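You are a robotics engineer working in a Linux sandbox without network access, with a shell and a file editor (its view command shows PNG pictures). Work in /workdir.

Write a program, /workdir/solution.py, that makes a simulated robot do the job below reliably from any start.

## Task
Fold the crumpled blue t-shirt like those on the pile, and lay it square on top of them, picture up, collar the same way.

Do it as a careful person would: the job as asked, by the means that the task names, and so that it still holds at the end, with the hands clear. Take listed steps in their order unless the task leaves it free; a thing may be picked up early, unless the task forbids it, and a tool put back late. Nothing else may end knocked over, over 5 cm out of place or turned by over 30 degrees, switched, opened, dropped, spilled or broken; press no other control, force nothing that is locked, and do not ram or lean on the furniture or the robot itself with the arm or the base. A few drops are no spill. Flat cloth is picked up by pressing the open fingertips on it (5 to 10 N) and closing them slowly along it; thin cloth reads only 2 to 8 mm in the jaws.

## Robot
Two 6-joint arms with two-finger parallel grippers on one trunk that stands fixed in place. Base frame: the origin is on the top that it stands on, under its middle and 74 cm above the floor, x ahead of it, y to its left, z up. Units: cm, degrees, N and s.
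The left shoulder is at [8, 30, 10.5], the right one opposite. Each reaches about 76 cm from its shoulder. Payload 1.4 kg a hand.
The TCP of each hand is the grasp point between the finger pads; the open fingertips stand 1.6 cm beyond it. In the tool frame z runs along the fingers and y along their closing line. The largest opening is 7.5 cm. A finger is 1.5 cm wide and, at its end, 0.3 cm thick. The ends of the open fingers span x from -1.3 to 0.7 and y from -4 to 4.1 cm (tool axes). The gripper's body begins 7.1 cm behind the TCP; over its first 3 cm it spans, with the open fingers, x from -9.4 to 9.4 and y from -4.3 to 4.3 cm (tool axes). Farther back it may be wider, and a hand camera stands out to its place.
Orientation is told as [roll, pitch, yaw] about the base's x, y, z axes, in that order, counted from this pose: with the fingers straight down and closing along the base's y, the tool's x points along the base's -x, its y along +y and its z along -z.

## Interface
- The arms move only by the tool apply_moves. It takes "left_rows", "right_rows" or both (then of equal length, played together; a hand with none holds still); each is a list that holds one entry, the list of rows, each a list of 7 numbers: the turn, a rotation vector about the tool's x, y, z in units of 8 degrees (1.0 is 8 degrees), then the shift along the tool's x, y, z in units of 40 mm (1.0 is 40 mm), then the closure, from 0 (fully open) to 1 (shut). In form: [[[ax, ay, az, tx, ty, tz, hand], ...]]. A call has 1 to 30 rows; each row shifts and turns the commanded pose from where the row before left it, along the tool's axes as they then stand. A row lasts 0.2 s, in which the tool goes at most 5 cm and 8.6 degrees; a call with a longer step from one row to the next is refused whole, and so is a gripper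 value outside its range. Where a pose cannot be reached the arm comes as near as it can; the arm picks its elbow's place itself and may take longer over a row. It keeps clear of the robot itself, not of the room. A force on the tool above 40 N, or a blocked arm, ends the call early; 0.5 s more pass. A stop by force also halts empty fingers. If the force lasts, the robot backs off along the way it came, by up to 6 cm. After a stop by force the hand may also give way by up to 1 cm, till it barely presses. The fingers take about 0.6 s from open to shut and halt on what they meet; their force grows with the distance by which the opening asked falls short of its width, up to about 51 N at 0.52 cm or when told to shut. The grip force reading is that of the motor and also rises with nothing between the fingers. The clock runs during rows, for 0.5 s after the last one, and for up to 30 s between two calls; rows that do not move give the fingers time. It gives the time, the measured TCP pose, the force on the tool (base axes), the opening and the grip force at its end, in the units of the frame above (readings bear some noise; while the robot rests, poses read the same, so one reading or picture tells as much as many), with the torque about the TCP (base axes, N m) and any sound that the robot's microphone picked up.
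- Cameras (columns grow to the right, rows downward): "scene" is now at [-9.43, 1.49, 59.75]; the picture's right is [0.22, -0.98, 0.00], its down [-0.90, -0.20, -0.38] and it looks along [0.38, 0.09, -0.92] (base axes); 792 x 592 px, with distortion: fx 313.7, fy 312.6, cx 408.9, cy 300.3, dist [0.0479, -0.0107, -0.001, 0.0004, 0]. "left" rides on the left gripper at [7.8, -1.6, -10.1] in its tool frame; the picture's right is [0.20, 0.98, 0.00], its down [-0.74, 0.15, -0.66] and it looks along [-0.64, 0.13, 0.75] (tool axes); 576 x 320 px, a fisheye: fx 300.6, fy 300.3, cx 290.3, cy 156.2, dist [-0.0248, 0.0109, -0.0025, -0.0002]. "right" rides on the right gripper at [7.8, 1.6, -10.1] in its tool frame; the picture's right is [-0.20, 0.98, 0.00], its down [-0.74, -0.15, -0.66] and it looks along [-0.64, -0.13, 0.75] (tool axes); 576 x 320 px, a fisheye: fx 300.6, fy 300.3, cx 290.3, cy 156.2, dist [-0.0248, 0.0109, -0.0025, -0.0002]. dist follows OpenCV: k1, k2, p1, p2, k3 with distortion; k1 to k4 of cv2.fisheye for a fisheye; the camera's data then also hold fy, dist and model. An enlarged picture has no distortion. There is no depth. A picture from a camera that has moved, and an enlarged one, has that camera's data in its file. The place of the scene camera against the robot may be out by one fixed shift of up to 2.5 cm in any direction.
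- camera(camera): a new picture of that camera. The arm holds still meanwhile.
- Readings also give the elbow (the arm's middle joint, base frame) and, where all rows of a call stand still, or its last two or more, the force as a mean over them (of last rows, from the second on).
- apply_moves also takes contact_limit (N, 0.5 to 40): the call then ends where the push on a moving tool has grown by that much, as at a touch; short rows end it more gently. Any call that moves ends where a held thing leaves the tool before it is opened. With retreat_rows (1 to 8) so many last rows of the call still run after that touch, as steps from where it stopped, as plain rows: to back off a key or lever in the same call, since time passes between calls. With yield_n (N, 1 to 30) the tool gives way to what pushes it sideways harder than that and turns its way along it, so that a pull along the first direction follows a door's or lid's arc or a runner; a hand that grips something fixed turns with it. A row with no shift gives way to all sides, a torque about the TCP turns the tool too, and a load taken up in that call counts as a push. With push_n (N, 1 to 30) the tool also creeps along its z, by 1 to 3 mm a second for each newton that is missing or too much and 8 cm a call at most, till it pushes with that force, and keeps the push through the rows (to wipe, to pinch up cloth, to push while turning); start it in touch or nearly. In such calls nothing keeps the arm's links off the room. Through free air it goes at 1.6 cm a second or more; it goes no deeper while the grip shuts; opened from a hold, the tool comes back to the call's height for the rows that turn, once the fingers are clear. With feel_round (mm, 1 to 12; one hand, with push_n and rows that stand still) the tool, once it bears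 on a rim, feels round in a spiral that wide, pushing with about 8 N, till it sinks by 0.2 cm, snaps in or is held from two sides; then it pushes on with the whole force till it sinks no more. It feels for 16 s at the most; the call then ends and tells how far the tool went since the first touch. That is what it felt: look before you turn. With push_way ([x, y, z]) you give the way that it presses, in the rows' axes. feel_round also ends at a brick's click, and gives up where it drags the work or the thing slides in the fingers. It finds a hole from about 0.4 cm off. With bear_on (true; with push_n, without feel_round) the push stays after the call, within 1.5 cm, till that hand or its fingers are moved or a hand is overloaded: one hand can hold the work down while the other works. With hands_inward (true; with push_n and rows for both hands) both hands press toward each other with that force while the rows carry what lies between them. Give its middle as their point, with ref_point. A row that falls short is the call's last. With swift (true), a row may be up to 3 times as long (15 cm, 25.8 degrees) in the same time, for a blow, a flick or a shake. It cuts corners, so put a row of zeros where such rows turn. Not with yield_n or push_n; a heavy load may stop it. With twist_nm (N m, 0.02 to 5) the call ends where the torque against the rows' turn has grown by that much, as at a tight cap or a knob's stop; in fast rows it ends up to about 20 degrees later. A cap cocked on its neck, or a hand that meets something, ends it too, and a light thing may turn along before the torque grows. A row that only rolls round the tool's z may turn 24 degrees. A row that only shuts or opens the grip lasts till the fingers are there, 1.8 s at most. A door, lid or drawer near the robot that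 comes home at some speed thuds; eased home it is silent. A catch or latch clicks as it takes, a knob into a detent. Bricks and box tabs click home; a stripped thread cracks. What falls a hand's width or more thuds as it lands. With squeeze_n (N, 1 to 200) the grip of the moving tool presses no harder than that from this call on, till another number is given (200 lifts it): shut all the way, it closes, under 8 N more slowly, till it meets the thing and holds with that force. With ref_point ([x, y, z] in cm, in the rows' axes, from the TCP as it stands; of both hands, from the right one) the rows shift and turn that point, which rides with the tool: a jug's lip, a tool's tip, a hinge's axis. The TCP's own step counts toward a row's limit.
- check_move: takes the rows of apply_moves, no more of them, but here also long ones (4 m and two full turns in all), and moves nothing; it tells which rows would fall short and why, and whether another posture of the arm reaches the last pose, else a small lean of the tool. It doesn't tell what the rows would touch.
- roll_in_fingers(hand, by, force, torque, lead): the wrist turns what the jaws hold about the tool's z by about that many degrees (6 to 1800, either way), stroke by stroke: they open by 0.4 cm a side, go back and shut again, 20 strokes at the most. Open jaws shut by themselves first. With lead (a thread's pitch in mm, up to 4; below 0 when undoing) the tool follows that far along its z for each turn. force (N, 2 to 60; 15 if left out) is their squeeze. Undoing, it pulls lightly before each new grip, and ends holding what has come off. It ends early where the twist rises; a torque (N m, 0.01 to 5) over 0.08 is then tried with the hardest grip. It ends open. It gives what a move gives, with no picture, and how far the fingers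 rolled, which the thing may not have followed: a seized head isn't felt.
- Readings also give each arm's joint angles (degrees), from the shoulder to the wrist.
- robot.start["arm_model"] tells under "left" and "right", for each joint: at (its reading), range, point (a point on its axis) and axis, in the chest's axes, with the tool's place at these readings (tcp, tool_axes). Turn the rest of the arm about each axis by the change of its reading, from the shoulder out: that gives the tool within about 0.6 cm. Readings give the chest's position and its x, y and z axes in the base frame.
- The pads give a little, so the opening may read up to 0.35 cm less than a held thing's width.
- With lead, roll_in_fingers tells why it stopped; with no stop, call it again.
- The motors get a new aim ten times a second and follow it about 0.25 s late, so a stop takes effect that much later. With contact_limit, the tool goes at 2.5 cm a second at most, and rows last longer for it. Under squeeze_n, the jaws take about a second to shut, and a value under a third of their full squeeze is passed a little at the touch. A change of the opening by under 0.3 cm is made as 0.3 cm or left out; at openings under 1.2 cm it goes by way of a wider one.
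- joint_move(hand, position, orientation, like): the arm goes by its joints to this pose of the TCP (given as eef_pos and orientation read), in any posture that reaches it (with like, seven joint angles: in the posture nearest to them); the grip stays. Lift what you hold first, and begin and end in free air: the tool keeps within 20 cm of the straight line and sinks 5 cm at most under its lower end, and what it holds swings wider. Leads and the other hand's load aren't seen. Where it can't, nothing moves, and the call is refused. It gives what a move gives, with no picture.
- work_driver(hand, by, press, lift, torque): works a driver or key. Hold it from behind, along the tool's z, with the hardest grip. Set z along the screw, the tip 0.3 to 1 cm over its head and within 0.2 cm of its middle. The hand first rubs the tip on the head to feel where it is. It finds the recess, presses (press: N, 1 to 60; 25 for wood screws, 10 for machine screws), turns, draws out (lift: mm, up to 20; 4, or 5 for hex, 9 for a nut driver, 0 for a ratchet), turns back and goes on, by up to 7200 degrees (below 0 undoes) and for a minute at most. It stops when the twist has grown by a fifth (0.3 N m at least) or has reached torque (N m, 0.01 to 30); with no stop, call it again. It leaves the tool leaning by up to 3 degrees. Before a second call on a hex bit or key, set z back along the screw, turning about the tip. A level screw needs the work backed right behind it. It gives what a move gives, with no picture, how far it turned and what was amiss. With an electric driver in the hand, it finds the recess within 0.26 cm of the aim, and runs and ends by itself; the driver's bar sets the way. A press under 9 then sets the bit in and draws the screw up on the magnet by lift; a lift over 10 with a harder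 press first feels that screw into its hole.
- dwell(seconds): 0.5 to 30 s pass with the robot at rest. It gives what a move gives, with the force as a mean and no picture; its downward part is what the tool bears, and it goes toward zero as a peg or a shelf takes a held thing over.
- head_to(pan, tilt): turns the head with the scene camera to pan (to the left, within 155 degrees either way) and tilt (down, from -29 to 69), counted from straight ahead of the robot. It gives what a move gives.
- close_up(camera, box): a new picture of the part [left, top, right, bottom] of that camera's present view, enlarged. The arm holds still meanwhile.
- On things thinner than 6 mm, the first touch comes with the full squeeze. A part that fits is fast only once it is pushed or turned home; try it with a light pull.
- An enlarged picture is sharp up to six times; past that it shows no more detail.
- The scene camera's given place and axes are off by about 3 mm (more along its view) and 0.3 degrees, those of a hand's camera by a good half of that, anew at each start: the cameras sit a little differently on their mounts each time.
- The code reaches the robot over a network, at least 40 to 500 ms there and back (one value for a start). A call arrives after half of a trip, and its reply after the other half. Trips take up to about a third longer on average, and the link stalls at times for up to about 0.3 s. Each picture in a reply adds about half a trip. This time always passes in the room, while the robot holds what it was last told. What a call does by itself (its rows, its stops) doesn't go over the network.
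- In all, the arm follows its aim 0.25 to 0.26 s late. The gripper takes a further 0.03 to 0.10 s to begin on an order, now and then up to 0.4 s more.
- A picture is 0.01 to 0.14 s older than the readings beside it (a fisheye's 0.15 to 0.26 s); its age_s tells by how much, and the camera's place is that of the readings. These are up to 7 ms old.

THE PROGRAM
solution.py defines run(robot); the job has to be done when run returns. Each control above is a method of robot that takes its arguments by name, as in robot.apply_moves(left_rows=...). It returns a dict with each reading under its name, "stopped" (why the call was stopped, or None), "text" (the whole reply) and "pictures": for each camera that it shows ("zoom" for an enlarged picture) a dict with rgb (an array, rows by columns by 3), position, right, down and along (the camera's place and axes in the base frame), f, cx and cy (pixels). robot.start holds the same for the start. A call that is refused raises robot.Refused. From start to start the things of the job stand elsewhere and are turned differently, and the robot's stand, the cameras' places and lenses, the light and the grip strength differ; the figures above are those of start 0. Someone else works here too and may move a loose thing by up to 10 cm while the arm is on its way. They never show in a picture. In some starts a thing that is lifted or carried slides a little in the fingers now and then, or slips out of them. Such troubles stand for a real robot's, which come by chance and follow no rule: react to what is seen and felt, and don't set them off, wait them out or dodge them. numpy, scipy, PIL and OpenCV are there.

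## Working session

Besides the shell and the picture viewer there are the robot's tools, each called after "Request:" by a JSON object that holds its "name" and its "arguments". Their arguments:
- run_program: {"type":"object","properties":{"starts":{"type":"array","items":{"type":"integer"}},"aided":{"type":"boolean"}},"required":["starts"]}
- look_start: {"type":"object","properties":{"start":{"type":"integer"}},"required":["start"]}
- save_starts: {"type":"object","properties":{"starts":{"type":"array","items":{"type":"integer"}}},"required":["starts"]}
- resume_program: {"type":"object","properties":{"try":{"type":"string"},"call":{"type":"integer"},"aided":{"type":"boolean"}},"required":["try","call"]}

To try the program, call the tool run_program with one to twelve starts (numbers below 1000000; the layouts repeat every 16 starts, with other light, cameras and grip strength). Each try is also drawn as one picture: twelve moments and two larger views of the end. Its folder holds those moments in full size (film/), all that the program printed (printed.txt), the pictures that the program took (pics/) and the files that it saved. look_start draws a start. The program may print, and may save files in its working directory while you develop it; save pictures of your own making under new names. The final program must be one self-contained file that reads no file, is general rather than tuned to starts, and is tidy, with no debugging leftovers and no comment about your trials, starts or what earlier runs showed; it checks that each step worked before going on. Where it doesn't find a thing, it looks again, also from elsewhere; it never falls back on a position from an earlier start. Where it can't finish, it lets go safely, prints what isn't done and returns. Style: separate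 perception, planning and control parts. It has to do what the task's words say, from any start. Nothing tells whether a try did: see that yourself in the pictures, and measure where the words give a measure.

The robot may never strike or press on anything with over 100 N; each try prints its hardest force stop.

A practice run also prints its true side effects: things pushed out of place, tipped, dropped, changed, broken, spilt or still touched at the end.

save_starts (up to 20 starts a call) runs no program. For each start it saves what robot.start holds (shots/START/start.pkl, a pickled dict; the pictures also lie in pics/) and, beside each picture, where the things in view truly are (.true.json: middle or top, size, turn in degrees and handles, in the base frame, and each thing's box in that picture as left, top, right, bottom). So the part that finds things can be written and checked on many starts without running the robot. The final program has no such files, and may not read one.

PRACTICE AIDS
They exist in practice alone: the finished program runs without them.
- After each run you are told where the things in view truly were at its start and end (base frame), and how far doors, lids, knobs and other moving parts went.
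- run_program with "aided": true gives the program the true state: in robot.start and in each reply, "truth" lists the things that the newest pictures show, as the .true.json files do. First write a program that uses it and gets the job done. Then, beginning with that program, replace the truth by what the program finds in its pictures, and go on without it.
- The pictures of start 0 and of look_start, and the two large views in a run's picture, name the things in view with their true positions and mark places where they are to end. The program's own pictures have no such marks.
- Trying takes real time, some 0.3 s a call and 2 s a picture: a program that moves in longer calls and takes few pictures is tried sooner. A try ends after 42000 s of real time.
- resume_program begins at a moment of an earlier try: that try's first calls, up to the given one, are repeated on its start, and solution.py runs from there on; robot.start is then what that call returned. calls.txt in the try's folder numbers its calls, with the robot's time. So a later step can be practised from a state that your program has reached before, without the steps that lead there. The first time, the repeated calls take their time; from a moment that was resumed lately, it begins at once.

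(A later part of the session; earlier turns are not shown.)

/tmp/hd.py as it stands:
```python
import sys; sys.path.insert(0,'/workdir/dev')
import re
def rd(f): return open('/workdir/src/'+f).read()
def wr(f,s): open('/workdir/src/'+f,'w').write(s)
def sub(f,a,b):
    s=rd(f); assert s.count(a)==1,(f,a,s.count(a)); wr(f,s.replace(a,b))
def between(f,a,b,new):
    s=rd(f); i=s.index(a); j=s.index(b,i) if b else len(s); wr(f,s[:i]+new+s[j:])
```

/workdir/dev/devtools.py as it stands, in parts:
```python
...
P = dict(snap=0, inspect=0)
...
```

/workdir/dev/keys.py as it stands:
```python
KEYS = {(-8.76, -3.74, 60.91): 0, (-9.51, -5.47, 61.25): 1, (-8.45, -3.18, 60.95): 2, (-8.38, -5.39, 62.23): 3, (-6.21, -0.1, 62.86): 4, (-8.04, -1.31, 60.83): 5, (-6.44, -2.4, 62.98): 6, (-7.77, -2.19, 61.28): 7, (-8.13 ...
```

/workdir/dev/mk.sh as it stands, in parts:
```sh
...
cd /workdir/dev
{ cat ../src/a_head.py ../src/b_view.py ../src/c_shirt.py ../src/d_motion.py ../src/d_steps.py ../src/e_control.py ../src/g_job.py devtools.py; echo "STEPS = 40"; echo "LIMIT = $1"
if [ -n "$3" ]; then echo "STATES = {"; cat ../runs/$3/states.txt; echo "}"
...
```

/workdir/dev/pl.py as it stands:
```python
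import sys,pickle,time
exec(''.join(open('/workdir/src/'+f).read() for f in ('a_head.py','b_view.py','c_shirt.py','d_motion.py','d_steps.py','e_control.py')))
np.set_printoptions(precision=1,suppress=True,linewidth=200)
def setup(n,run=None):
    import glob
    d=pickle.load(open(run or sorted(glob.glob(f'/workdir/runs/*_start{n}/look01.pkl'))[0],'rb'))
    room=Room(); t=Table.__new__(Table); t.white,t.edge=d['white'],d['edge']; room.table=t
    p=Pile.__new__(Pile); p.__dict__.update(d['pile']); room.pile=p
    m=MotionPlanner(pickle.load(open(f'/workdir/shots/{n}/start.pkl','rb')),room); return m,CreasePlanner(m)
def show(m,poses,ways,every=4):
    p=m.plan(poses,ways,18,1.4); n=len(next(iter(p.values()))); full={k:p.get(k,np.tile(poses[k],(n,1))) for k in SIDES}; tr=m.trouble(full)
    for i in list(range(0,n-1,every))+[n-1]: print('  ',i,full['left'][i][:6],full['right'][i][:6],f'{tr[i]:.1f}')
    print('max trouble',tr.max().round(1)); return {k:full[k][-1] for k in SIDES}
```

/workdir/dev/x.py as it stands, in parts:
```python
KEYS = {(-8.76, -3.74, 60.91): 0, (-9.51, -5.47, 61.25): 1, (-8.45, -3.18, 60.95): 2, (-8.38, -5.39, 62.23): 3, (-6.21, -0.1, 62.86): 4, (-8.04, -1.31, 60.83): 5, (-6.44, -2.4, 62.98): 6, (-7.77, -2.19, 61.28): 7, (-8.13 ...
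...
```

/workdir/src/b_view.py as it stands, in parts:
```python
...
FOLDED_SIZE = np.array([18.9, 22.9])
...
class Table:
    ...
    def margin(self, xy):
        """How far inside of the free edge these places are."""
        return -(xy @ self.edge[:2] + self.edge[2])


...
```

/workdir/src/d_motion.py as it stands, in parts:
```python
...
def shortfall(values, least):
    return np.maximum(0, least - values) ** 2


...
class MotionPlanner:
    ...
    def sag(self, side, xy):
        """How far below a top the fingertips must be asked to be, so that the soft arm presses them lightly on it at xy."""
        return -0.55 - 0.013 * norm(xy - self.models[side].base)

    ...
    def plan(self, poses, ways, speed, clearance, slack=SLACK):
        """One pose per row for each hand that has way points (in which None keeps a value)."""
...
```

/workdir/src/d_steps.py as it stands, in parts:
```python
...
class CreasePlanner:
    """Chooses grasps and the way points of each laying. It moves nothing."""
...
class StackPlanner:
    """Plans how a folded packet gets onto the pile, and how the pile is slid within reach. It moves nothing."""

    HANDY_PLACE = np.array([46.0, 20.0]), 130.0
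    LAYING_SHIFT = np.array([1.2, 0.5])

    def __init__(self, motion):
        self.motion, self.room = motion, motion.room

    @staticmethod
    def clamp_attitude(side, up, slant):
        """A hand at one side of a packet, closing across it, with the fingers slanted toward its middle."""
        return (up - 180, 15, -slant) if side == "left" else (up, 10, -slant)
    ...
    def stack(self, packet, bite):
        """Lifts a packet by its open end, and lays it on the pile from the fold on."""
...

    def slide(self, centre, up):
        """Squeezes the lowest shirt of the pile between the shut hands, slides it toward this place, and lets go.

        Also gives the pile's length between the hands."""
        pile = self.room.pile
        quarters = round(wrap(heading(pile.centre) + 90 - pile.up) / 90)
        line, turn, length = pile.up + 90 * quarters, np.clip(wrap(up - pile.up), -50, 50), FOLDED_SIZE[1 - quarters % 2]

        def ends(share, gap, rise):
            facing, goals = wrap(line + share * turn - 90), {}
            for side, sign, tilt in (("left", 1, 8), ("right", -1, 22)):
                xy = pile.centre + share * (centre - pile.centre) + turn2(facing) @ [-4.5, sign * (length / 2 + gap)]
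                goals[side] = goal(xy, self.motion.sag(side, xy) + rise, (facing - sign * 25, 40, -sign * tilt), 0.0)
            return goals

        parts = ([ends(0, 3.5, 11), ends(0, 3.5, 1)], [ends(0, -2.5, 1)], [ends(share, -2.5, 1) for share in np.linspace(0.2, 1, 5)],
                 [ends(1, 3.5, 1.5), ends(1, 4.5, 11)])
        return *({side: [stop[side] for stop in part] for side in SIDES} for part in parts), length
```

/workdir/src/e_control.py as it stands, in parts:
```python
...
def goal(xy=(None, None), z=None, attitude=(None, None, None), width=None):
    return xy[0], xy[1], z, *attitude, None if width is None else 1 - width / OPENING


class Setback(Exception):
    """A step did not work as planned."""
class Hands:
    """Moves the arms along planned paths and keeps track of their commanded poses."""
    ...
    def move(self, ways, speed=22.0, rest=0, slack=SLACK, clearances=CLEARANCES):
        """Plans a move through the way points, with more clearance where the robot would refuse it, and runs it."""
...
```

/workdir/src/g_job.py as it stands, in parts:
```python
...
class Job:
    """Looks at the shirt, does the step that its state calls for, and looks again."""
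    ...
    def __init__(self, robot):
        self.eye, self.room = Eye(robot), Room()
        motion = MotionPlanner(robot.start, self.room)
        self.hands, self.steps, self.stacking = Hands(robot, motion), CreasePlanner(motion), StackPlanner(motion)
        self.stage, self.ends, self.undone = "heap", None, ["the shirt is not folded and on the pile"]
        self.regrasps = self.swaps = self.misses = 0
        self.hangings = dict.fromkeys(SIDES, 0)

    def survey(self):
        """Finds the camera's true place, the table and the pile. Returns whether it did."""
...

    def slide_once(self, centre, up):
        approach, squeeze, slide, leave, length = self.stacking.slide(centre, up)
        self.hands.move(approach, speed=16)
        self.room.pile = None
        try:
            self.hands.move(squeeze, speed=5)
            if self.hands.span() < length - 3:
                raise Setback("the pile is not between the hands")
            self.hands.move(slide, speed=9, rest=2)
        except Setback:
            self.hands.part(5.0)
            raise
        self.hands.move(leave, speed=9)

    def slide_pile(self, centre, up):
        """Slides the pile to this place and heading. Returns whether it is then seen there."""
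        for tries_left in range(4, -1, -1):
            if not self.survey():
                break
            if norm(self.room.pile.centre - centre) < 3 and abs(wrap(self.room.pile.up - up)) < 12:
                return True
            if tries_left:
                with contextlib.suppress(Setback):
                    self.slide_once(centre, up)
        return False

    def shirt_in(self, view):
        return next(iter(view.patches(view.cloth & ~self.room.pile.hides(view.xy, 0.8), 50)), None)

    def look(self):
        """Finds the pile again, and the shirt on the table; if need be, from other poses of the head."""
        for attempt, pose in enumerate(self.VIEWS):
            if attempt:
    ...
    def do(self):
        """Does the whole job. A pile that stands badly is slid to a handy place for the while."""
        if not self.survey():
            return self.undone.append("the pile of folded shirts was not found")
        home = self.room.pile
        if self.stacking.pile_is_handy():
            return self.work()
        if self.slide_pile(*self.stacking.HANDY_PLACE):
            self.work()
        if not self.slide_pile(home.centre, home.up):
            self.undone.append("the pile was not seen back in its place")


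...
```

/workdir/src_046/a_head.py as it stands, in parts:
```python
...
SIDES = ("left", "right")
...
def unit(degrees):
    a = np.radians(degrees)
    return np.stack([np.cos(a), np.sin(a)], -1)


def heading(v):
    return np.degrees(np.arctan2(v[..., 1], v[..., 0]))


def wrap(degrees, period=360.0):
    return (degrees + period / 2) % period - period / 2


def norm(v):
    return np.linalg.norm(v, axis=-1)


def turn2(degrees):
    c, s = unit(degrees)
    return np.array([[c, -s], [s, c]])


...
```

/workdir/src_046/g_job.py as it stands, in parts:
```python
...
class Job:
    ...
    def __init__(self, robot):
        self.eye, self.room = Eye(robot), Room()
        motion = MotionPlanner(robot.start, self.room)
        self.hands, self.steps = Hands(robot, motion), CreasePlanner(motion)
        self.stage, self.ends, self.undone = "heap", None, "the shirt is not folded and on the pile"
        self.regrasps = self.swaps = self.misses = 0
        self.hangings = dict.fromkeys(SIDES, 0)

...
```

```bash
cd /workdir; cp -r src src_049; python3 - <<'E'
exec(open('/tmp/hd.py').read())
s=rd('d_steps.py')
i=s.index('    def slide(self, centre, up):')
s=s[:i].rstrip()+'''


class PushPlanner:
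    """Plans the pushes with a fingertip that slide the pile to another place. It moves nothing.

    Places and directions are complex numbers here. The table of pushes is told in the pile's frame, with 1 toward its collar."""

    HANDY_PLACE = np.array([46.0, 21.0]), 134.0
    GYRATION, REACH = 9.0, 67.5

    def __init__(self, motion):
        self.motion, self.room = motion, motion.room
        quarter, offset, self.length = np.array(list(itertools.product(range(4), (-6, -3, 0, 3, 6), (3, 6, 11)))).T
        lever = FOLDED_SIZE[1 - quarter % 2] / 2 - 1j * offset
        growth = np.exp(self.length * abs(lever) / (abs(lever) ** 2 + self.GYRATION ** 2))
        self.way, self.contact = 1j ** quarter, -lever * 1j ** quarter
        self.turn = np.exp(1j * (2 * np.arctan(np.tan(np.angle(lever) / 2) * growth) - np.angle(lever)))

    def effort(self, side, tips, ways, length):
        """How hard these pushes are for an arm; under 1 where it can make them with its hand clear of the pile."""
        arm = tips - complex(*self.motion.models[side].base)
        return np.max([abs(arm + length * ways) / self.REACH, abs(arm - 3 * ways) / self.REACH, abs(np.angle(ways / arm, True)) / 105], 0)

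    def first_push(self, centre, up):
        """The first of the few pushes that bring the pile nearest to this place and heading."""
        places, collars, firsts, results = np.array([complex(*self.room.pile.centre)]), np.array([complex(*unit(self.room.pile.up))]), None, []
        for count in range(9):
            tips, ways = places[:, None] + np.outer(collars, self.contact), np.outer(collars, self.way)
            collars = np.outer(collars, self.turn)
            places = tips + self.length * ways - collars * self.contact
            costs = abs(places - complex(*centre)) + abs(wrap(np.angle(collars, True) - up)) / 4
            costs += 99 * (np.minimum(*(self.effort(side, tips, ways, self.length) for side in SIDES)) > 1)
            costs += shortfall(self.room.table.margin(np.stack([places.real, places.imag], -1)), 14)
            kept = np.unravel_index(np.argsort(costs, axis=None)[:2000], costs.shape)
            kept = tuple(index[costs[kept] < 99] for index in kept)
            places, collars, firsts = places[kept], collars[kept], firsts[kept[0]] if count else kept[1]
            if not len(firsts):
                break
            results.append((costs[kept][0] + 0.8 * count, firsts[0]))
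        if not results:
            raise Setback("the pile is out of reach")
        return min(results)[1]

    def push(self, centre, up):
        """A hand and its way points for the next push: down beside the pile, forward, and back up."""
        index, collar = self.first_push(centre, up), complex(*unit(self.room.pile.up))
        tip, way, length = complex(*self.room.pile.centre) + collar * self.contact[index], collar * self.way[index], self.length[index]
        side = min(SIDES, key=lambda side: self.effort(side, tip, way, length))

        def point(travel, rise):
            xy = np.array([(tip + travel * way).real, (tip + travel * way).imag])
            azimuth = self.motion.azimuth(side, xy)
            aside = wrap(np.angle(way, True) - azimuth)
            return goal(xy, self.motion.sag(side, xy) + rise, (azimuth + 0.3 * aside, 38, 22 * unit(aside)[1]), 0.0)

        log("   push", side, np.array([self.contact[index].real, self.contact[index].imag]), self.way[index].round(), length, np.angle(self.turn[index], True).round())  # DEV
        return side, [point(-3.5, 12), point(-3.5, 1.2)], [point(length + 1.5, 1.2)], [point(length - 3.5, 2), point(length - 5, 12)]
'''
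s=s.replace('''    """Plans how a folded packet gets onto the pile, and how the pile is slid within reach. It moves nothing."""

    HANDY_PLACE = np.array([46.0, 20.0]), 130.0
''','''    """Plans how a folded packet gets onto the pile. It moves nothing."""

''')
wr('d_steps.py',s)
between('g_job.py','    def slide_once','    def shirt_in','''    def slide_pile(self, centre, up):
        """Slides the pile, push by push, to this place and heading. Returns whether it is then seen there."""
        for pushes in range(17):
            if not self.survey():
                break
            pile = self.room.pile
            error = max(norm(pile.centre - centre) / 3.5, abs(wrap(pile.up - up)) / 18)
            if error < 0.6 or pushes == 16:
                return error < 1
            with contextlib.suppress(Setback):
                side, approach, push, leave = self.pushing.push(centre, up)
                self.hands.move({side: approach}, speed=18)
                self.room.pile = None
                self.hands.move({side: push}, speed=7)
                self.hands.move({side: leave}, speed=12)
        return False

''')
sub('g_job.py','''        self.hands, self.steps, self.stacking = Hands(robot, motion), CreasePlanner(motion), StackPlanner(motion)
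''','''        self.hands, self.steps = Hands(robot, motion), CreasePlanner(motion)
        self.stacking, self.pushing = StackPlanner(motion), PushPlanner(motion)
''')
sub('g_job.py','self.stacking.HANDY_PLACE','self.pushing.HANDY_PLACE')
E
cat > /tmp/p2.py <<'E'
def log(*a): print(*a)
exec(open('/workdir/dev/pl.py').read())
def place(m,c,up):
    p=m.room.pile; p.centre=np.array(c,float); p.up=up; p.axes=turn2(up-90); p.height=4.2
m,_=setup(13,'/workdir/runs/041_start61/look01.pkl'); S=PushPlanner(m)
rng=np.random.default_rng(int(sys.argv[1]))
def parked(m): return {s:np.r_[m.models[s].base+19.5*unit(a),20.5,a,20,0,0.5] for s,a in (('left',0),('right',0))}
place(m,(70.5,-14.9),91)
for c2,up2 in (S.HANDY_PLACE,((70.5,-14.9),91)):
    for k in range(17):
        p=m.room.pile
        err=max(norm(p.centre-c2)/3.5,abs(wrap(p.up-up2))/18); print(k,p.centre,round(p.up),round(err,2),end=' ')
        if err<0.6: print(); break
        t=time.time(); i=S.first_push(np.array(c2),up2); dt=time.time()-t
        side,*parts=S.push(np.array(c2),up2)
        if len(sys.argv)>2:
            poses=parked(m)
            for j,w in enumerate(parts):
                m.room.pile=p if j==0 else None
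                poses=show(m,poses,{side:w},50)
            m.room.pile=p
        col=complex(*unit(p.up)); z=complex(*p.centre)
        new=col*S.turn[i]*np.exp(1j*np.radians(rng.normal()*0.6*S.length[i]))
        z=z+col*S.contact[i]+(S.length[i]+rng.normal())*col*S.way[i]-new*S.contact[i]
        place(m,(z.real,z.imag),np.angle(new,True))
print(dt)
E
python3 /tmp/p2.py 0; python3 /tmp/p2.py 1; python3 /tmp/p2.py 2
```

```text
0 [ 70.5 -14.9] 91 12.42    push right [-11.4  -0. ] (1+0j) 3 0.0
1 [ 70.4 -12. ] 91 11.73    push right [-11.4  -0. ] (1+0j) 11 0.0
2 [69.3 -1. ] 95 9.16    push right [-11.4  -0. ] (1+0j) 3 0.0
3 [69.2  2.4] 94 8.5    push right [-11.4   3. ] (1+0j) 6 -5.0
4 [68.8  9.3] 94 7.33    push left [11.4 -3. ] (-1+0j) 6 -5.0
5 [67.5  5. ] 86 7.67    push left [11.4 -3. ] (-1+0j) 3 -3.0
6 [66.6  2.2] 82 7.96    push left [11.4  0. ] (-1+0j) 11 0.0
7 [62.2 -7.6] 67 9.4    push left [11.4  3. ] (-1+0j) 6 5.0
8 [ 60.3 -12.5] 68 10.41    push right [-11.4  -6. ] (1+0j) 11 20.0
9 [60.8 -3.4] 84 8.17    push right [-11.4  -6. ] (1+0j) 3 4.0
10 [60.2  0.1] 89 7.22    push left [11.4  6. ] (-1+0j) 6 10.0
11 [61.8 -6.2] 98 9.0    push right [-11.4  -3. ] (1+0j) 11 11.0
12 [59.   4.4] 105 6.02    push right [-11.4  -3. ] (1+0j) 3 3.0
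13 [57.4  6.9] 109 5.18    push left [11.4  0. ] (-1+0j) 3 0.0
14 [57.9  4.9] 108 5.72    push right [-11.4  -3. ] (1+0j) 11 11.0
15 [53.  14.5] 116 2.73    push right [-11.4  -3. ] (1+0j) 6 5.0
16 [50.2 19.5] 118 1.28    push left [11.4 -6. ] (-1+0j) 3 -4.0
0 [50.8 16.4] 113 10.56    push left [11.4 -3. ] (-1+0j) 11 -11.0
1 [53.2  5.8] 103 7.71    push left [11.4 -3. ] (-1+0j) 11 -11.0
2 [52.5 -4.2] 87 5.98    push left [11.4  3. ] (-1+0j) 11 11.0
3 [ 55.2 -15.5] 104 4.39    push right [3.  9.4] (-0-1j) 11 -14.0
4 [ 66.3 -16.2] 82 1.25    push right [-6.   9.4] (-0-1j) 6 11.0
5 [ 71.3 -14.5] 98 0.39 
0.07842564582824707
0 [ 70.5 -14.9] 91 12.42    push right [-11.4  -0. ] (1+0j) 3 0.0
1 [ 70.3 -11.1] 92 11.5    push right [-11.4  -0. ] (1+0j) 11 0.0
2 [69.6 -1.4] 94 9.3    push right [-11.4  -0. ] (1+0j) 3 0.0
3 [69.  2.] 95 8.53    push right [-11.4   3. ] (1+0j) 6 -5.0
4 [69.9  8.2] 88 7.75    push left [-6.   9.4] (-0-1j) 3 5.0
5 [72.6  9.1] 94 8.32    push left [-6.   9.4] (-0-1j) 3 5.0
6 [75.4 10.1] 99 8.96    push left [11.4  6. ] (-1+0j) 3 4.0
7 [76.4  7.8] 103 9.48    push left [11.4  6. ] (-1+0j) 3 4.0
8 [77.8  4.8] 106 10.2    push left [11.4  6. ] (-1+0j) 3 4.0
9 [79.3  3. ] 111 10.82 0 [ 70.5 -14.9] 91 12.42    push right [-11.4  -0. ] (1+0j) 3 0.0
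1 [ 70.4 -12.4] 91 11.82    push right [-11.4  -0. ] (1+0j) 11 0.0
2 [70.7 -3.9] 89 10.02    push right [-11.4  -0. ] (1+0j) 3 0.0
3 [70.2  0.3] 92 9.1    push right [-11.4   3. ] (1+0j) 6 -5.0
4 [71.3  6.7] 85 8.3    push left [-6.   9.4] (-0-1j) 3 5.0
5 [73.1  7.4] 91 8.67    push left [-6.   9.4] (-0-1j) 3 5.0
6 [75.   8.6] 98 9.01    push left [11.4  6. ] (-1+0j) 3 4.0
7 [76.   6.9] 102 9.46    push left [11.4  6. ] (-1+0j) 3 4.0
8 [77.5  4.9] 107 10.1    push left [11.4  6. ] (-1+0j) 3 4.0
9 [79.   3.5] 113 10.67 Traceback (most recent call last):
  File "/tmp/p2.py", line 14, in <module>
    t=time.time(); i=S.first_push(np.array(c2),up2); dt=time.time()-t
                     ~~~~~~~~~~~~^^^^^^^^^^^^^^^^^^
  File "<string>", line 911, in first_push
Setback: the pile is out of reach
Traceback (most recent call last):
  File "/tmp/p2.py", line 14, in <module>
    t=time.time(); i=S.first_push(np.array(c2),up2); dt=time.time()-t
                     ~~~~~~~~~~~~^^^^^^^^^^^^^^^^^^
  File "<string>", line 911, in first_push
Setback: the pile is out of reach
```

```bash
cd /workdir; python3 - <<'E'
exec(open('/tmp/hd.py').read())
sub('d_steps.py','''    """Plans the pushes with a fingertip that slide the pile to another place. It moves nothing.
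''','''    """Plans how the pile is drawn within reach by its top, and pushed back by its foot. It moves nothing.
''')
sub('d_steps.py','''    def effort(self, side''','''    def drag(self, centre, up):
        """A hand and its way points to draw the bare pile toward this place and heading: down on its top, along, and up."""
        pile = self.room.pile
        side = min(SIDES, key=lambda side: norm(pile.centre - self.motion.models[side].base))
        turn = np.clip(wrap(up - pile.up), -50, 50)
        yaw = (self.motion.azimuth(side, pile.centre) + self.motion.azimuth(side, centre)) / 2
        beyond = 1 + V["over"] / max(norm(centre - pile.centre), 5)

        def point(share, rise):
            xy = pile.centre + share * (centre - pile.centre) + V["along"] * unit(pile.up + share * turn)
            return goal(xy, pile.height + self.motion.sag(side, xy) + rise, (yaw + (share - 0.5) * turn, 35, 0), V["open"])

        return side, [point(0, 9), point(0, 3)], [point(share, -V["press"]) for share in np.linspace(0, beyond, 6)], [point(1, 0), point(1, 9)]

    def effort(self, side''')
between('g_job.py','    def slide_pile','    def shirt_in','''    def slide_pile(self, plan, centre, up):
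        """Slides the pile, stroke by stroke, to this place and heading. Returns whether it is then seen there."""
        for strokes in range(13):
            if not self.survey():
                break
            pile = self.room.pile
            error = max(norm(pile.centre - centre) / 3.5, abs(wrap(pile.up - up)) / 16)
            if error < 0.65 or strokes == 12:
                return error < 1
            with contextlib.suppress(Setback):
                side, approach, slide, leave = plan(centre, up)
                self.hands.move({side: approach}, speed=18)
                self.room.pile = None
                self.hands.move({side: slide}, speed=7)
                self.hands.move({side: leave}, speed=12)
        return False

''')
sub('g_job.py','self.slide_pile(*self.pushing.HANDY_PLACE)','self.slide_pile(self.pushing.drag, *self.pushing.HANDY_PLACE)')
sub('g_job.py','self.slide_pile(home.centre','self.slide_pile(self.pushing.push, home.centre')
E
cat > dev/xs.py <<'E'
P["piles"] = 1
VARIANTS = [dict(press=p, open=o, along=a, over=2.0) for p in (1.0, 2.2, 3.5) for o in (7.0, 4.0) for a in (-2.0, 1.0)]
V = dict(VARIANTS[0])
do0 = Job.do
def do(self):
    V.clear(); V.update(VARIANTS[KEYS[tuple(round(float(v), 2) for v in self.hands.robot.start['pictures']['scene']['position'])]])
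    log("VARIANT", V)
    do0(self)
Job.do = do
def work(self): log("WORK")
Job.work = work
E
cat dev/keys.py dev/xs.py > dev/x.py; bash dev/mk.sh 275 x.py
sed -i 's/for c2,up2 in (S.HANDY_PLACE,((70.5,-14.9),91)):/place(m,*S.HANDY_PLACE)\nfor c2,up2 in (((70.5,-14.9),91),):/' /tmp/p2.py; python3 /tmp/p2.py 0 v | grep -v "^   0"; for k in 1 2 3 4; do python3 /tmp/p2.py $k; done
```

```text
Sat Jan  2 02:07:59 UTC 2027
0 [46. 21.] 134 12.42    push left [11.4  0. ] (-1+0j) 11 0.0
   11 [ 35.6  31.8   0.3  37.1  51.4 -13.7] [ 25.5 -30.   20.5   0.   20.    0. ] 0.1
max trouble 0.1
   10 [ 46.7  20.2   0.1 -23.2  38.  -11.8] [ 25.5 -30.   20.5   0.   20.    0. ] 0.0
max trouble 0.0
   6 [ 42.2  24.9  11.  -19.4  38.  -13.5] [ 25.5 -30.   20.5   0.   20.    0. ] 0.0
max trouble 0.0
1 [53.7 13.3] 135 9.38    push left [11.4 -6. ] (-1+0j) 11 -20.0
   12 [ 47.4  28.1   0.1   5.8  50.4 -14.1] [ 25.5 -30.   20.5   0.   20.    0. ] 0.0
max trouble 0.0
   6 [ 58.7  16.8  -0.1 -23.4  38.  -11.4] [ 25.5 -30.   20.5   0.   20.    0. ] 0.0
max trouble 0.0
   6 [ 54.1  21.4  10.8 -20.7  38.  -12.6] [ 25.5 -30.   20.5   0.   20.    0. ] 0.0
max trouble 0.0
2 [58.1  4.9] 120 6.66    push left [11.4 -6. ] (-1+0j) 11 -20.0
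   14 [ 56.   20.8  -0.  -25.4  38.  -16.9] [ 25.5 -30.   20.5   0.   20.    0. ] 0.0
max trouble 0.0
   6 [ 63.8   6.9  -0.2 -33.4  38.  -13.8] [ 25.5 -30.   20.5   0.   20.    0. ] 0.0
max trouble 0.0
   6 [ 60.6  12.6  10.7 -30.5  38.  -14.9] [ 25.5 -30.   20.5   0.   20.    0. ] 0.0
max trouble 0.0
3 [58.6 -4.2] 96 4.58    push left [11.4  6. ] (-1+0j) 6 10.0
   14 [ 51.   10.    0.  -41.8  38.  -19. ] [ 25.5 -30.   20.5   0.   20.    0. ] 0.0
max trouble 0.0
   5 [ 52.2  -0.9  -0.1 -48.7  38.  -16.8] [ 25.5 -30.   20.5   0.   20.    0. ] 0.0
max trouble 0.0
   6 [ 51.5   5.5  10.8 -44.9  38.  -18.1] [ 25.5 -30.   20.5   0.   20.    0. ] 0.0
max trouble 0.0
4 [61.8 -9. ] 111 3.01    push right [11.4 -3. ] (-1+0j) 6 -5.0
   19 [25.5 30.  20.5  0.  20.   0. ] [ 59.3   6.1  -0.2  21.5  44.1 -20.6] 0.0
max trouble 0.0
   5 [25.5 30.  20.5  0.  20.   0. ] [ 63.2  -4.2  -0.2   6.1  43.7 -21.7] 0.0
max trouble 0.0
   6 [25.5 30.  20.5  0.  20.   0. ] [ 60.9   1.9  10.6   7.8  53.1 -16.7] 0.0
max trouble 0.0
5 [ 61.8 -13.4] 103 2.51    push right [6.  9.4] (-0-1j) 3 -5.0
   13 [25.5 30.  20.5  0.  20.   0. ] [ 47.9 -10.4   0.   21.3  38.   -4.7] 0.0
max trouble 0.0
   4 [25.5 30.  20.5  0.  20.   0. ] [55.7 -8.7 -0.1 20.1 38.  -4. ] 0.0
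max trouble 0.0
   6 [25.5 30.  20.5  0.  20.   0. ] [ 49.3 -10.1  10.8  21.1  38.   -4.5] 0.0
max trouble 0.0
6 [ 64.3 -13.9] 96 1.79    push right [3.  9.4] (-0-1j) 6 -7.0
   14 [25.5 30.  20.5  0.  20.   0. ] [ 51.1 -12.4   0.   16.8  38.   -5.7] 0.0
max trouble 0.0
   5 [25.5 30.  20.5  0.  20.   0. ] [ 62.  -11.2  -0.1  14.9  38.   -4.7] 0.0
max trouble 0.0
   6 [25.5 30.  20.5  0.  20.   0. ] [ 55.6 -11.9  10.8  15.9  38.   -5.3] 0.0
max trouble 0.0
7 [ 69.2 -15.8] 81 0.55 
0.08390355110168457
0 [46. 21.] 134 12.42    push left [11.4  0. ] (-1+0j) 11 0.0
1 [54.5 12.8] 136 9.14    push left [3.  9.4] (-0-1j) 3 -3.0
2 [55.9 13.7] 134 9.16    push left [11.4 -3. ] (-1+0j) 11 -11.0
3 [62.8  4.9] 128 6.07    push left [11.4 -6. ] (-1+0j) 11 -20.0
4 [64.8 -4.1] 105 3.48    push right [-11.4   3. ] (1+0j) 6 -5.0
5 [64.   1.9] 101 5.15    push left [11.4 -3. ] (-1+0j) 11 -11.0
6 [63.9 -9. ] 90 2.51    push right [3.  9.4] (-0-1j) 6 -7.0
7 [ 69.2 -10.5] 80 1.3    push left [11.4  6. ] (-1+0j) 6 10.0
8 [ 69.7 -16.4] 88 0.49 
0.0858161449432373
0 [46. 21.] 134 12.42    push left [11.4  0. ] (-1+0j) 11 0.0
1 [53.5 13.6] 135 9.5    push left [11.4 -6. ] (-1+0j) 11 -20.0
2 [54.6  7.1] 113 7.75    push left [11.4  0. ] (-1+0j) 11 0.0
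3 [61.4 -3. ] 125 4.28    push left [11.4 -6. ] (-1+0j) 11 -20.0
4 [ 63.3 -12.3] 103 2.19    push right [-11.4   6. ] (1+0j) 11 -20.0
5 [64.5 -3.7] 86 3.62    push left [6.  9.4] (-0-1j) 6 -11.0
6 [69.2 -5.3] 78 2.76    push left [11.4  6. ] (-1+0j) 11 20.0
7 [ 70.6 -13.7] 95 0.34 
0.08240199089050293
0 [46. 21.] 134 12.42    push left [11.4  0. ] (-1+0j) 11 0.0
1 [53.6 17. ] 147 10.32    push left [11.4 -3. ] (-1+0j) 6 -5.0
2 [57.5 13.5] 144 8.93    push left [11.4 -6. ] (-1+0j) 11 -20.0
3 [61.3  5.9] 121 6.49    push left [11.4 -6. ] (-1+0j) 11 -20.0
4 [59.7 -1.7] 88 4.86    push left [11.4  0. ] (-1+0j) 11 0.0
5 [ 58.1 -15.9] 82 3.54    push right [-3.   9.4] (-0-1j) 11 14.0
6 [ 67.9 -14.8] 98 0.75    push right [6.  9.4] (-0-1j) 3 -5.0
7 [ 69.7 -15.5] 92 0.29 
0.09883880615234375
0 [46. 21.] 134 12.42    push left [11.4  0. ] (-1+0j) 11 0.0
1 [52.9 12.6] 130 9.34    push left [11.4 -6. ] (-1+0j) 11 -20.0
2 [58.4  3.4] 121 6.27    push left [11.4 -6. ] (-1+0j) 11 -20.0
3 [57.5 -4.6] 91 4.74    push left [11.4  3. ] (-1+0j) 11 11.0
4 [ 59.1 -15.3] 98 3.27    push right [0.  9.4] (-0-1j) 6 0.0
5 [ 65.3 -15.3] 92 1.48    push right [0.  9.4] (-0-1j) 6 0.0
6 [ 72.9 -14.9] 93 0.69    push right [-11.4   3. ] (1+0j) 3 -3.0
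7 [ 73.1 -11.5] 91 1.23    push right [0.  9.4] (-0-1j) 3 0.0
8 [ 78.3 -11.8] 89 2.41    push right [-6.   9.4] (-0-1j) 3 5.0
9 [ 82.3 -11.6] 90 3.49 Traceback (most recent call last):
  File "/tmp/p2.py", line 15, in <module>
    t=time.time(); i=S.first_push(np.array(c2),up2); dt=time.time()-t
                     ~~~~~~~~~~~~^^^^^^^^^^^^^^^^^^
  File "<string>", line 925, in first_push
Setback: the pile is out of reach
```

```bash
cd /workdir; python3 - <<'E'
exec(open('/tmp/hd.py').read())
sub('d_steps.py','np.array([46.0, 21.0]), 134.0','np.array([54.0, 15.0]), 130.0')
between('d_steps.py','    def first_push','        tip, way, length = ','''    def first_push(self, centre, up):
        """The first of the few pushes that bring the pile nearest to this place and heading; None if none gets it nearer."""
        def miss(places, collars):
            return abs(places - complex(*centre)) + abs(wrap(np.angle(collars, True) - up)) / 4

        places, collars = np.array([complex(*self.room.pile.centre)]), np.array([complex(*unit(self.room.pile.up))])
        best, firsts = (miss(places, collars)[0], None), None
        for count in range(1, 9):
            tips, ways = places[:, None] + np.outer(collars, self.contact), np.outer(collars, self.way)
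            collars = np.outer(collars, self.turn)
            places = tips + self.length * ways - collars * self.contact
            costs = miss(places, collars) + 0.8 * count + shortfall(self.room.table.margin(np.stack([places.real, places.imag], -1)), 14)
            costs[np.minimum(*(self.effort(side, tips, ways, self.length) for side in SIDES)) > 1] += 1000
            kept = np.unravel_index(np.argsort(costs, axis=None)[:min(2000, (costs < 1000).sum())], costs.shape)
            places, collars, firsts = places[kept], collars[kept], kept[1] if firsts is None else firsts[kept[0]]
            if len(firsts) and costs[kept][0] < best[0]:
                best = costs[kept][0], firsts[0]
        return best[1]

    def push(self, centre, up):
        """A hand and its way points for the next push: down beside the pile, forward, and back up. None if no push helps."""
        index, collar = self.first_push(centre, up), complex(*unit(self.room.pile.up))
        if index is None:
            return None
''')
between('g_job.py','    def slide_pile','    def shirt_in','''    def slide_pile(self, plan, centre, up):
        """Slides the pile, stroke by stroke, to this place and heading. Returns whether it is then seen there."""
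        for strokes in itertools.count():
            if not self.survey():
                return False
            error = max(norm(self.room.pile.centre - centre) / 4, abs(wrap(self.room.pile.up - up)) / 18)
            stroke = error > 0.6 and strokes < 12 and plan(centre, up)
            if not stroke:
                return error < 1
            side, approach, slide, leave = stroke
            with contextlib.suppress(Setback):
                self.hands.move({side: approach}, speed=18)
                self.room.pile = None
                self.hands.move({side: slide}, speed=7)
                self.hands.move({side: leave}, speed=12)

''')
E
cat dev/keys.py dev/xs.py > dev/x.py; bash dev/mk.sh 275 x.py
sed -i 's/    side,\*parts=S.push/    if i is None: print("none"); break\n        side,*parts=S.push/; s/^place(m,\*S.HANDY_PLACE)/place(m,*S.HANDY_PLACE); print(StackPlanner(m).pile_is_handy())/' /tmp/p2.py; python3 /tmp/p2.py 0 v | grep -v "^   0" | head -12; for k in 1 2 3 4; do python3 /tmp/p2.py $k; done
```

```text
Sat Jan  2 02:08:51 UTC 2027
   handy 0.00018714686265180393 17.626842765013564
True
0 [54. 15.] 130 9.76    push left [11.4 -6. ] (-1+0j) 11 -20.0
   13 [ 49.   30.3   0.1  18.7  50.5 -13.6] [ 25.5 -30.   20.5   0.   20.    0. ] 0.1
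max trouble 0.1
   8 [ 59.3  18.1  -0.1 -23.9  38.  -13.3] [ 25.5 -30.   20.5   0.   20.    0. ] 0.0
max trouble 0.0
   6 [ 55.1  23.   10.8 -20.7  38.  -14.7] [ 25.5 -30.   20.5   0.   20.    0. ] 0.0
max trouble 0.0
1 [56.8  6.5] 111 7.25    push left [11.4 -3. ] (-1+0j) 11 -11.0
   13 [ 54.2  21.5   0.  -27.6  38.  -18.8] [ 25.5 -30.   20.5   0.   20.    0. ] 0.0
max trouble 0.0
   handy 0.00018714686265180393 17.626842765013564
True
0 [54. 15.] 130 9.76    push left [11.4 -6. ] (-1+0j) 11 -20.0
1 [57.7  5.7] 113 6.92    push left [11.4 -3. ] (-1+0j) 11 -11.0
2 [59.6 -3.4] 103 4.54    push left [11.4  0. ] (-1+0j) 11 0.0
3 [ 63.4 -14.2] 109 2.04    push right [6.  9.4] (-0-1j) 6 -11.0
4 [ 68.7 -14.4] 96 0.53 
0.06748533248901367
   handy 0.00018714686265180393 17.626842765013564
True
0 [54. 15.] 130 9.76    push left [11.4 -6. ] (-1+0j) 11 -20.0
1 [56.6  6.7] 112 7.34    push left [11.4 -3. ] (-1+0j) 11 -11.0
2 [56.9 -1.2] 98 5.52    push left [11.4 -6. ] (-1+0j) 11 -20.0
3 [ 56.9 -12.5] 90 3.94    push right [-3.   9.4] (-0-1j) 3 3.0
4 [ 60.5 -12.1] 92 2.95    push left [11.4 -3. ] (-1+0j) 3 -3.0
5 [ 60.2 -14.5] 90 2.94    push right [0.  9.4] (-0-1j) 11 0.0
6 [ 70.9 -13.3] 97 0.46 
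0.08371663093566895
   handy 0.00018714686265180393 17.626842765013564
True
0 [54. 15.] 130 9.76    push left [11.4 -6. ] (-1+0j) 11 -20.0
1 [58.1  8.3] 124 7.52    push left [11.4 -6. ] (-1+0j) 11 -20.0
2 [60.1 -0.2] 107 5.14    push left [11.4  6. ] (-1+0j) 6 10.0
3 [63.  -4.4] 115 3.68    push right [11.4 -3. ] (-1+0j) 11 -11.0
4 [ 62.5 -14. ] 90 2.3    push right [6.  9.4] (-0-1j) 3 -5.0
5 [ 68.1 -15. ] 83 0.7    push right [-6.   9.4] (-0-1j) 3 5.0
6 [ 70.1 -14.3] 89 0.19 
0.07906913757324219
   handy 0.00018714686265180393 17.626842765013564
True
0 [54. 15.] 130 9.76    push left [11.4 -6. ] (-1+0j) 11 -20.0
1 [55.6  6.7] 106 7.49    push left [11.4 -3. ] (-1+0j) 11 -11.0
2 [58.8 -4.5] 106 4.47    push left [11.4 -3. ] (-1+0j) 11 -11.0
3 [ 57.2 -14.3] 83 3.79    push right [0.  9.4] (-0-1j) 11 0.0
4 [ 68.2 -16.3] 79 0.76    push right [-11.4  -0. ] (1+0j) 3 0.0
5 [ 69.4 -13.2] 76 0.81    push right [-11.4  -3. ] (1+0j) 6 5.0
6 [69.9 -5.9] 83 2.57    push left [11.4  6. ] (-1+0j) 6 10.0
7 [ 71.2 -11.3] 93 1.04 none
0.09914970397949219
```

```bash
cd /workdir; sed -i 's/+ 0.8 \* count + shortfall/+ 1.5 * count + shortfall/' src/d_steps.py; cat dev/keys.py dev/xs.py > dev/x.py; bash dev/mk.sh 275 x.py; tail -20 solution.py | cut -c1-200
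```

```text
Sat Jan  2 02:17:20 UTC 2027
        h.move({"right": [goal(pile.centre - 19 * u - 4 * v, 9, (pile.up - 90, 35, 0), 7.5)]}); h.robot.camera(camera="right")
        h.move({"right": [goal(pile.centre - 22 * v - 6 * u, 12, (pile.up - 30, 25, 0))]}); h.robot.camera(camera="right")
        h.park(["right"])
        h.move({"left": [goal(pile.centre + 19 * v - 2 * u, 10, (pile.up - 175, 25, 0), 7.5)]}); h.robot.camera(camera="left")
        h.park(["left"])
    except Setback as e: log("inspect", e)
STEPS = 40
LIMIT = 275
KEYS = {(-8.76, -3.74, 60.91): 0, (-9.51, -5.47, 61.25): 1, (-8.45, -3.18, 60.95): 2, (-8.38, -5.39, 62.23): 3, (-6.21, -0.1, 62.86): 4, (-8.04, -1.31, 60.83): 5, (-6.44, -2.4, 62.98): 6, (-7.77, -2.1
P["piles"] = 1
VARIANTS = [dict(press=p, open=o, along=a, over=2.0) for p in (1.0, 2.2, 3.5) for o in (7.0, 4.0) for a in (-2.0, 1.0)]
V = dict(VARIANTS[0])
do0 = Job.do
def do(self):
    V.clear(); V.update(VARIANTS[KEYS[tuple(round(float(v), 2) for v in self.hands.robot.start['pictures']['scene']['position'])]])
    log("VARIANT", V)
    do0(self)
Job.do = do
def work(self): log("WORK")
Job.work = work
```

Request:
{"name": "run_program", "arguments": {"starts": [109,125,141,157,173,189,205,221,237,253,269,285], "aided": true}}

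```text
start 109: the program ran to its end; ended at 88 s after 77 calls; force stops 0; side effects: shirt pile was pushed out of place; picture: runs/050_start109/film.png
truly, at the start (base frame, cm): blue t-shirt middle [30.7, -16.6, 2.4], its own corners (two of the hem, then the upper outer ends) [[27.7, -16.1, 0.1], [29.3, -18.1, 0.1], [36.2, -16.4, 0.1], [26.1, -23.4, 0.7]], the middle of its top edge [33.1, -11.0, 1.0], 23% lying open; folded blue t-shirt middle [70.5, -14.9, 3.1], turned 1.0 degrees; folded blue t-shirt middle [71.3, -15.0, 1.0], turned -1.0 degrees
truly, at the end (base frame, cm): blue t-shirt middle [30.7, -16.6, 2.4], its own corners (two of the hem, then the upper outer ends) [[27.7, -16.1, 0.1], [29.3, -18.1, 0.1], [36.2, -16.4, 0.1], [26.1, -23.4, 0.7]], the middle of its top edge [33.1, -11.0, 1.0], 23% lying open; folded blue t-shirt middle [58.2, -8.0, 3.1], turned -8.0 degrees
Not done: the shirt is not folded and on the pile; the pile was not seen back in its place.

start 125: the program ran to its end; ended at 60 s after 61 calls; force stops 0; side effects: shirt pile was pushed out of place; shirt pile was pushed out of place; picture: runs/050_start125/film.png
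truly, at the start (base frame, cm): blue t-shirt middle [30.7, -16.6, 2.4], its own corners (two of the hem, then the upper outer ends) [[27.7, -16.1, 0.1], [29.3, -18.1, 0.1], [36.2, -16.4, 0.1], [26.1, -23.4, 0.7]], the middle of its top edge [33.1, -11.0, 1.0], 23% lying open; folded blue t-shirt middle [70.5, -14.9, 3.1], turned 1.0 degrees; folded blue t-shirt middle [71.3, -15.0, 1.0], turned -1.0 degrees
truly, at the end (base frame, cm): blue t-shirt middle [30.7, -16.6, 2.4], its own corners (two of the hem, then the upper outer ends) [[27.7, -16.1, 0.1], [29.3, -18.1, 0.1], [36.2, -16.4, 0.1], [26.1, -23.4, 0.7]], the middle of its top edge [33.1, -11.0, 1.0], 23% lying open; folded blue t-shirt middle [55.5, 13.6, 2.8], turned 5.0 degrees
Not done: the shirt is not folded and on the pile; the pile was not seen back in its place.

start 141: the program ran to its end; ended at 218 s after 209 calls; force stops 0; side effects: shirt pile was pushed out of place; shirt pile was pushed out of place; picture: runs/050_start141/film.png
truly, at the start (base frame, cm): blue t-shirt middle [30.7, -16.6, 2.4], its own corners (two of the hem, then the upper outer ends) [[27.7, -16.1, 0.1], [29.3, -18.1, 0.1], [36.2, -16.4, 0.1], [26.1, -23.4, 0.7]], the middle of its top edge [33.1, -11.0, 1.0], 23% lying open; folded blue t-shirt middle [70.5, -14.9, 3.1], turned 1.0 degrees; folded blue t-shirt middle [71.3, -15.0, 1.0], turned -1.0 degrees
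truly, at the end (base frame, cm): blue t-shirt middle [30.7, -16.6, 2.4], its own corners (two of the hem, then the upper outer ends) [[27.7, -16.1, 0.1], [29.3, -18.1, 0.1], [36.2, -16.4, 0.1], [26.1, -23.4, 0.7]], the middle of its top edge [33.1, -11.0, 1.0], 23% lying open
Not done: the shirt is not folded and on the pile; the pile was not seen back in its place.

start 157: the program ran to its end; ended at 75 s after 73 calls; force stops 0; side effects: shirt pile was pushed out of place; shirt pile was pushed out of place; picture: runs/050_start157/film.png
truly, at the start (base frame, cm): blue t-shirt middle [30.7, -16.6, 2.4], its own corners (two of the hem, then the upper outer ends) [[27.7, -16.1, 0.1], [29.3, -18.1, 0.1], [36.2, -16.4, 0.1], [26.1, -23.4, 0.7]], the middle of its top edge [33.1, -11.0, 1.0], 23% lying open; folded blue t-shirt middle [70.5, -14.9, 3.1], turned 1.0 degrees; folded blue t-shirt middle [71.3, -15.0, 1.0], turned -1.0 degrees
truly, at the end (base frame, cm): blue t-shirt middle [30.7, -16.6, 2.4], its own corners (two of the hem, then the upper outer ends) [[27.7, -16.1, 0.1], [29.3, -18.1, 0.1], [36.2, -16.4, 0.1], [26.1, -23.4, 0.7]], the middle of its top edge [33.1, -11.0, 1.0], 23% lying open; folded blue t-shirt middle [55.0, 14.5, 2.8], turned 9.0 degrees
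Not done: the shirt is not folded and on the pile; the pile was not seen back in its place.

start 173: the program ran to its end; ended at 315 s after 213 calls; force stops 0; side effects: none; picture: runs/050_start173/film.png
truly, at the start (base frame, cm): blue t-shirt middle [30.7, -16.6, 2.4], its own corners (two of the hem, then the upper outer ends) [[27.7, -16.1, 0.1], [29.3, -18.1, 0.1], [36.2, -16.4, 0.1], [26.1, -23.4, 0.7]], the middle of its top edge [33.1, -11.0, 1.0], 23% lying open; folded blue t-shirt middle [70.5, -14.9, 3.1], turned 1.0 degrees; folded blue t-shirt middle [71.3, -15.0, 1.0], turned -1.0 degrees
truly, at the end (base frame, cm): blue t-shirt middle [30.7, -16.6, 2.4], its own corners (two of the hem, then the upper outer ends) [[27.7, -16.1, 0.1], [29.3, -18.1, 0.1], [36.2, -16.4, 0.1], [26.1, -23.4, 0.7]], the middle of its top edge [33.1, -11.0, 1.0], 23% lying open
Not done: the shirt is not folded and on the pile.

start 189: the program ran to its end; ended at 287 s after 176 calls; force stops 0; side effects: none; picture: runs/050_start189/film.png
truly, at the start (base frame, cm): blue t-shirt middle [30.7, -16.6, 2.4], its own corners (two of the hem, then the upper outer ends) [[27.7, -16.1, 0.1], [29.3, -18.1, 0.1], [36.2, -16.4, 0.1], [26.1, -23.4, 0.7]], the middle of its top edge [33.1, -11.0, 1.0], 23% lying open; folded blue t-shirt middle [70.5, -14.9, 3.1], turned 1.0 degrees; folded blue t-shirt middle [71.3, -15.0, 1.0], turned -1.0 degrees
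truly, at the end (base frame, cm): blue t-shirt middle [30.7, -16.6, 2.4], its own corners (two of the hem, then the upper outer ends) [[27.7, -16.1, 0.1], [29.3, -18.1, 0.1], [36.2, -16.4, 0.1], [26.1, -23.4, 0.7]], the middle of its top edge [33.1, -11.0, 1.0], 23% lying open
Not done: the shirt is not folded and on the pile.

start 205: the program ran to its end; ended at 41 s after 49 calls; force stops 0; side effects: shirt pile was pushed out of place; picture: runs/050_start205/film.png
truly, at the start (base frame, cm): blue t-shirt middle [30.7, -16.6, 2.4], its own corners (two of the hem, then the upper outer ends) [[27.7, -16.1, 0.1], [29.3, -18.1, 0.1], [36.2, -16.4, 0.1], [26.1, -23.4, 0.7]], the middle of its top edge [33.1, -11.0, 1.0], 23% lying open; folded blue t-shirt middle [70.5, -14.9, 3.1], turned 1.0 degrees; folded blue t-shirt middle [71.3, -15.0, 1.0], turned -1.0 degrees
truly, at the end (base frame, cm): blue t-shirt middle [30.7, -16.6, 2.4], its own corners (two of the hem, then the upper outer ends) [[27.7, -16.1, 0.1], [29.3, -18.1, 0.1], [36.2, -16.4, 0.1], [26.1, -23.4, 0.7]], the middle of its top edge [33.1, -11.0, 1.0], 23% lying open
Not done: the shirt is not folded and on the pile; the pile was not seen back in its place.

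start 221: the program ran to its end; ended at 285 s after 189 calls; force stops 0; side effects: none; picture: runs/050_start221/film.png
truly, at the start (base frame, cm): blue t-shirt middle [30.7, -16.6, 2.4], its own corners (two of the hem, then the upper outer ends) [[27.7, -16.1, 0.1], [29.3, -18.1, 0.1], [36.2, -16.4, 0.1], [26.1, -23.4, 0.7]], the middle of its top edge [33.1, -11.0, 1.0], 23% lying open; folded blue t-shirt middle [70.5, -14.9, 3.1], turned 1.0 degrees; folded blue t-shirt middle [71.3, -15.0, 1.0], turned -1.0 degrees
truly, at the end (base frame, cm): blue t-shirt middle [30.7, -16.6, 2.4], its own corners (two of the hem, then the upper outer ends) [[27.7, -16.1, 0.1], [29.3, -18.1, 0.1], [36.2, -16.4, 0.1], [26.1, -23.4, 0.7]], the middle of its top edge [33.1, -11.0, 1.0], 23% lying open
Not done: the shirt is not folded and on the pile.

start 237: the program ran to its end; ended at 337 s after 225 calls; force stops 0; side effects: none; picture: runs/050_start237/film.png
truly, at the start (base frame, cm): blue t-shirt middle [30.7, -16.6, 2.4], its own corners (two of the hem, then the upper outer ends) [[27.7, -16.1, 0.1], [29.3, -18.1, 0.1], [36.2, -16.4, 0.1], [26.1, -23.4, 0.7]], the middle of its top edge [33.1, -11.0, 1.0], 23% lying open; folded blue t-shirt middle [70.5, -14.9, 3.1], turned 1.0 degrees; folded blue t-shirt middle [71.3, -15.0, 1.0], turned -1.0 degrees
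truly, at the end (base frame, cm): blue t-shirt middle [30.7, -16.6, 2.4], its own corners (two of the hem, then the upper outer ends) [[27.7, -16.1, 0.1], [29.3, -18.1, 0.1], [36.2, -16.4, 0.1], [26.1, -23.4, 0.7]], the middle of its top edge [33.1, -11.0, 1.0], 23% lying open
Not done: the shirt is not folded and on the pile.

start 253: the program ran to its end; ended at 272 s after 176 calls; force stops 0; side effects: none; picture: runs/050_start253/film.png
truly, at the start (base frame, cm): blue t-shirt middle [30.7, -16.6, 2.4], its own corners (two of the hem, then the upper outer ends) [[27.7, -16.1, 0.1], [29.3, -18.1, 0.1], [36.2, -16.4, 0.1], [26.1, -23.4, 0.7]], the middle of its top edge [33.1, -11.0, 1.0], 23% lying open; folded blue t-shirt middle [70.5, -14.9, 3.1], turned 1.0 degrees; folded blue t-shirt middle [71.3, -15.0, 1.0], turned -1.0 degrees
truly, at the end (base frame, cm): blue t-shirt middle [30.7, -16.6, 2.4], its own corners (two of the hem, then the upper outer ends) [[27.7, -16.1, 0.1], [29.3, -18.1, 0.1], [36.2, -16.4, 0.1], [26.1, -23.4, 0.7]], the middle of its top edge [33.1, -11.0, 1.0], 23% lying open
Not done: the shirt is not folded and on the pile.

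start 269: the program ran to its end; ended at 256 s after 176 calls; force stops 0; side effects: none; picture: runs/050_start269/film.png
truly, at the start (base frame, cm): blue t-shirt middle [30.7, -16.6, 2.4], its own corners (two of the hem, then the upper outer ends) [[27.7, -16.1, 0.1], [29.3, -18.1, 0.1], [36.2, -16.4, 0.1], [26.1, -23.4, 0.7]], the middle of its top edge [33.1, -11.0, 1.0], 23% lying open; folded blue t-shirt middle [70.5, -14.9, 3.1], turned 1.0 degrees; folded blue t-shirt middle [71.3, -15.0, 1.0], turned -1.0 degrees
truly, at the end (base frame, cm): blue t-shirt middle [30.7, -16.6, 2.4], its own corners (two of the hem, then the upper outer ends) [[27.7, -16.1, 0.1], [29.3, -18.1, 0.1], [36.2, -16.4, 0.1], [26.1, -23.4, 0.7]], the middle of its top edge [33.1, -11.0, 1.0], 23% lying open
Not done: the shirt is not folded and on the pile.

start 285: the program ran to its end; ended at 278 s after 176 calls; force stops 0; side effects: none; picture: runs/050_start285/film.png
truly, at the start (base frame, cm): blue t-shirt middle [30.7, -16.6, 2.4], its own corners (two of the hem, then the upper outer ends) [[27.7, -16.1, 0.1], [29.3, -18.1, 0.1], [36.2, -16.4, 0.1], [26.1, -23.4, 0.7]], the middle of its top edge [33.1, -11.0, 1.0], 23% lying open; folded blue t-shirt middle [70.5, -14.9, 3.1], turned 1.0 degrees; folded blue t-shirt middle [71.3, -15.0, 1.0], turned -1.0 degrees
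truly, at the end (base frame, cm): blue t-shirt middle [30.7, -16.6, 2.4], its own corners (two of the hem, then the upper outer ends) [[27.7, -16.1, 0.1], [29.3, -18.1, 0.1], [36.2, -16.4, 0.1], [26.1, -23.4, 0.7]], the middle of its top edge [33.1, -11.0, 1.0], 23% lying open
Not done: the shirt is not folded and on the pile.
```

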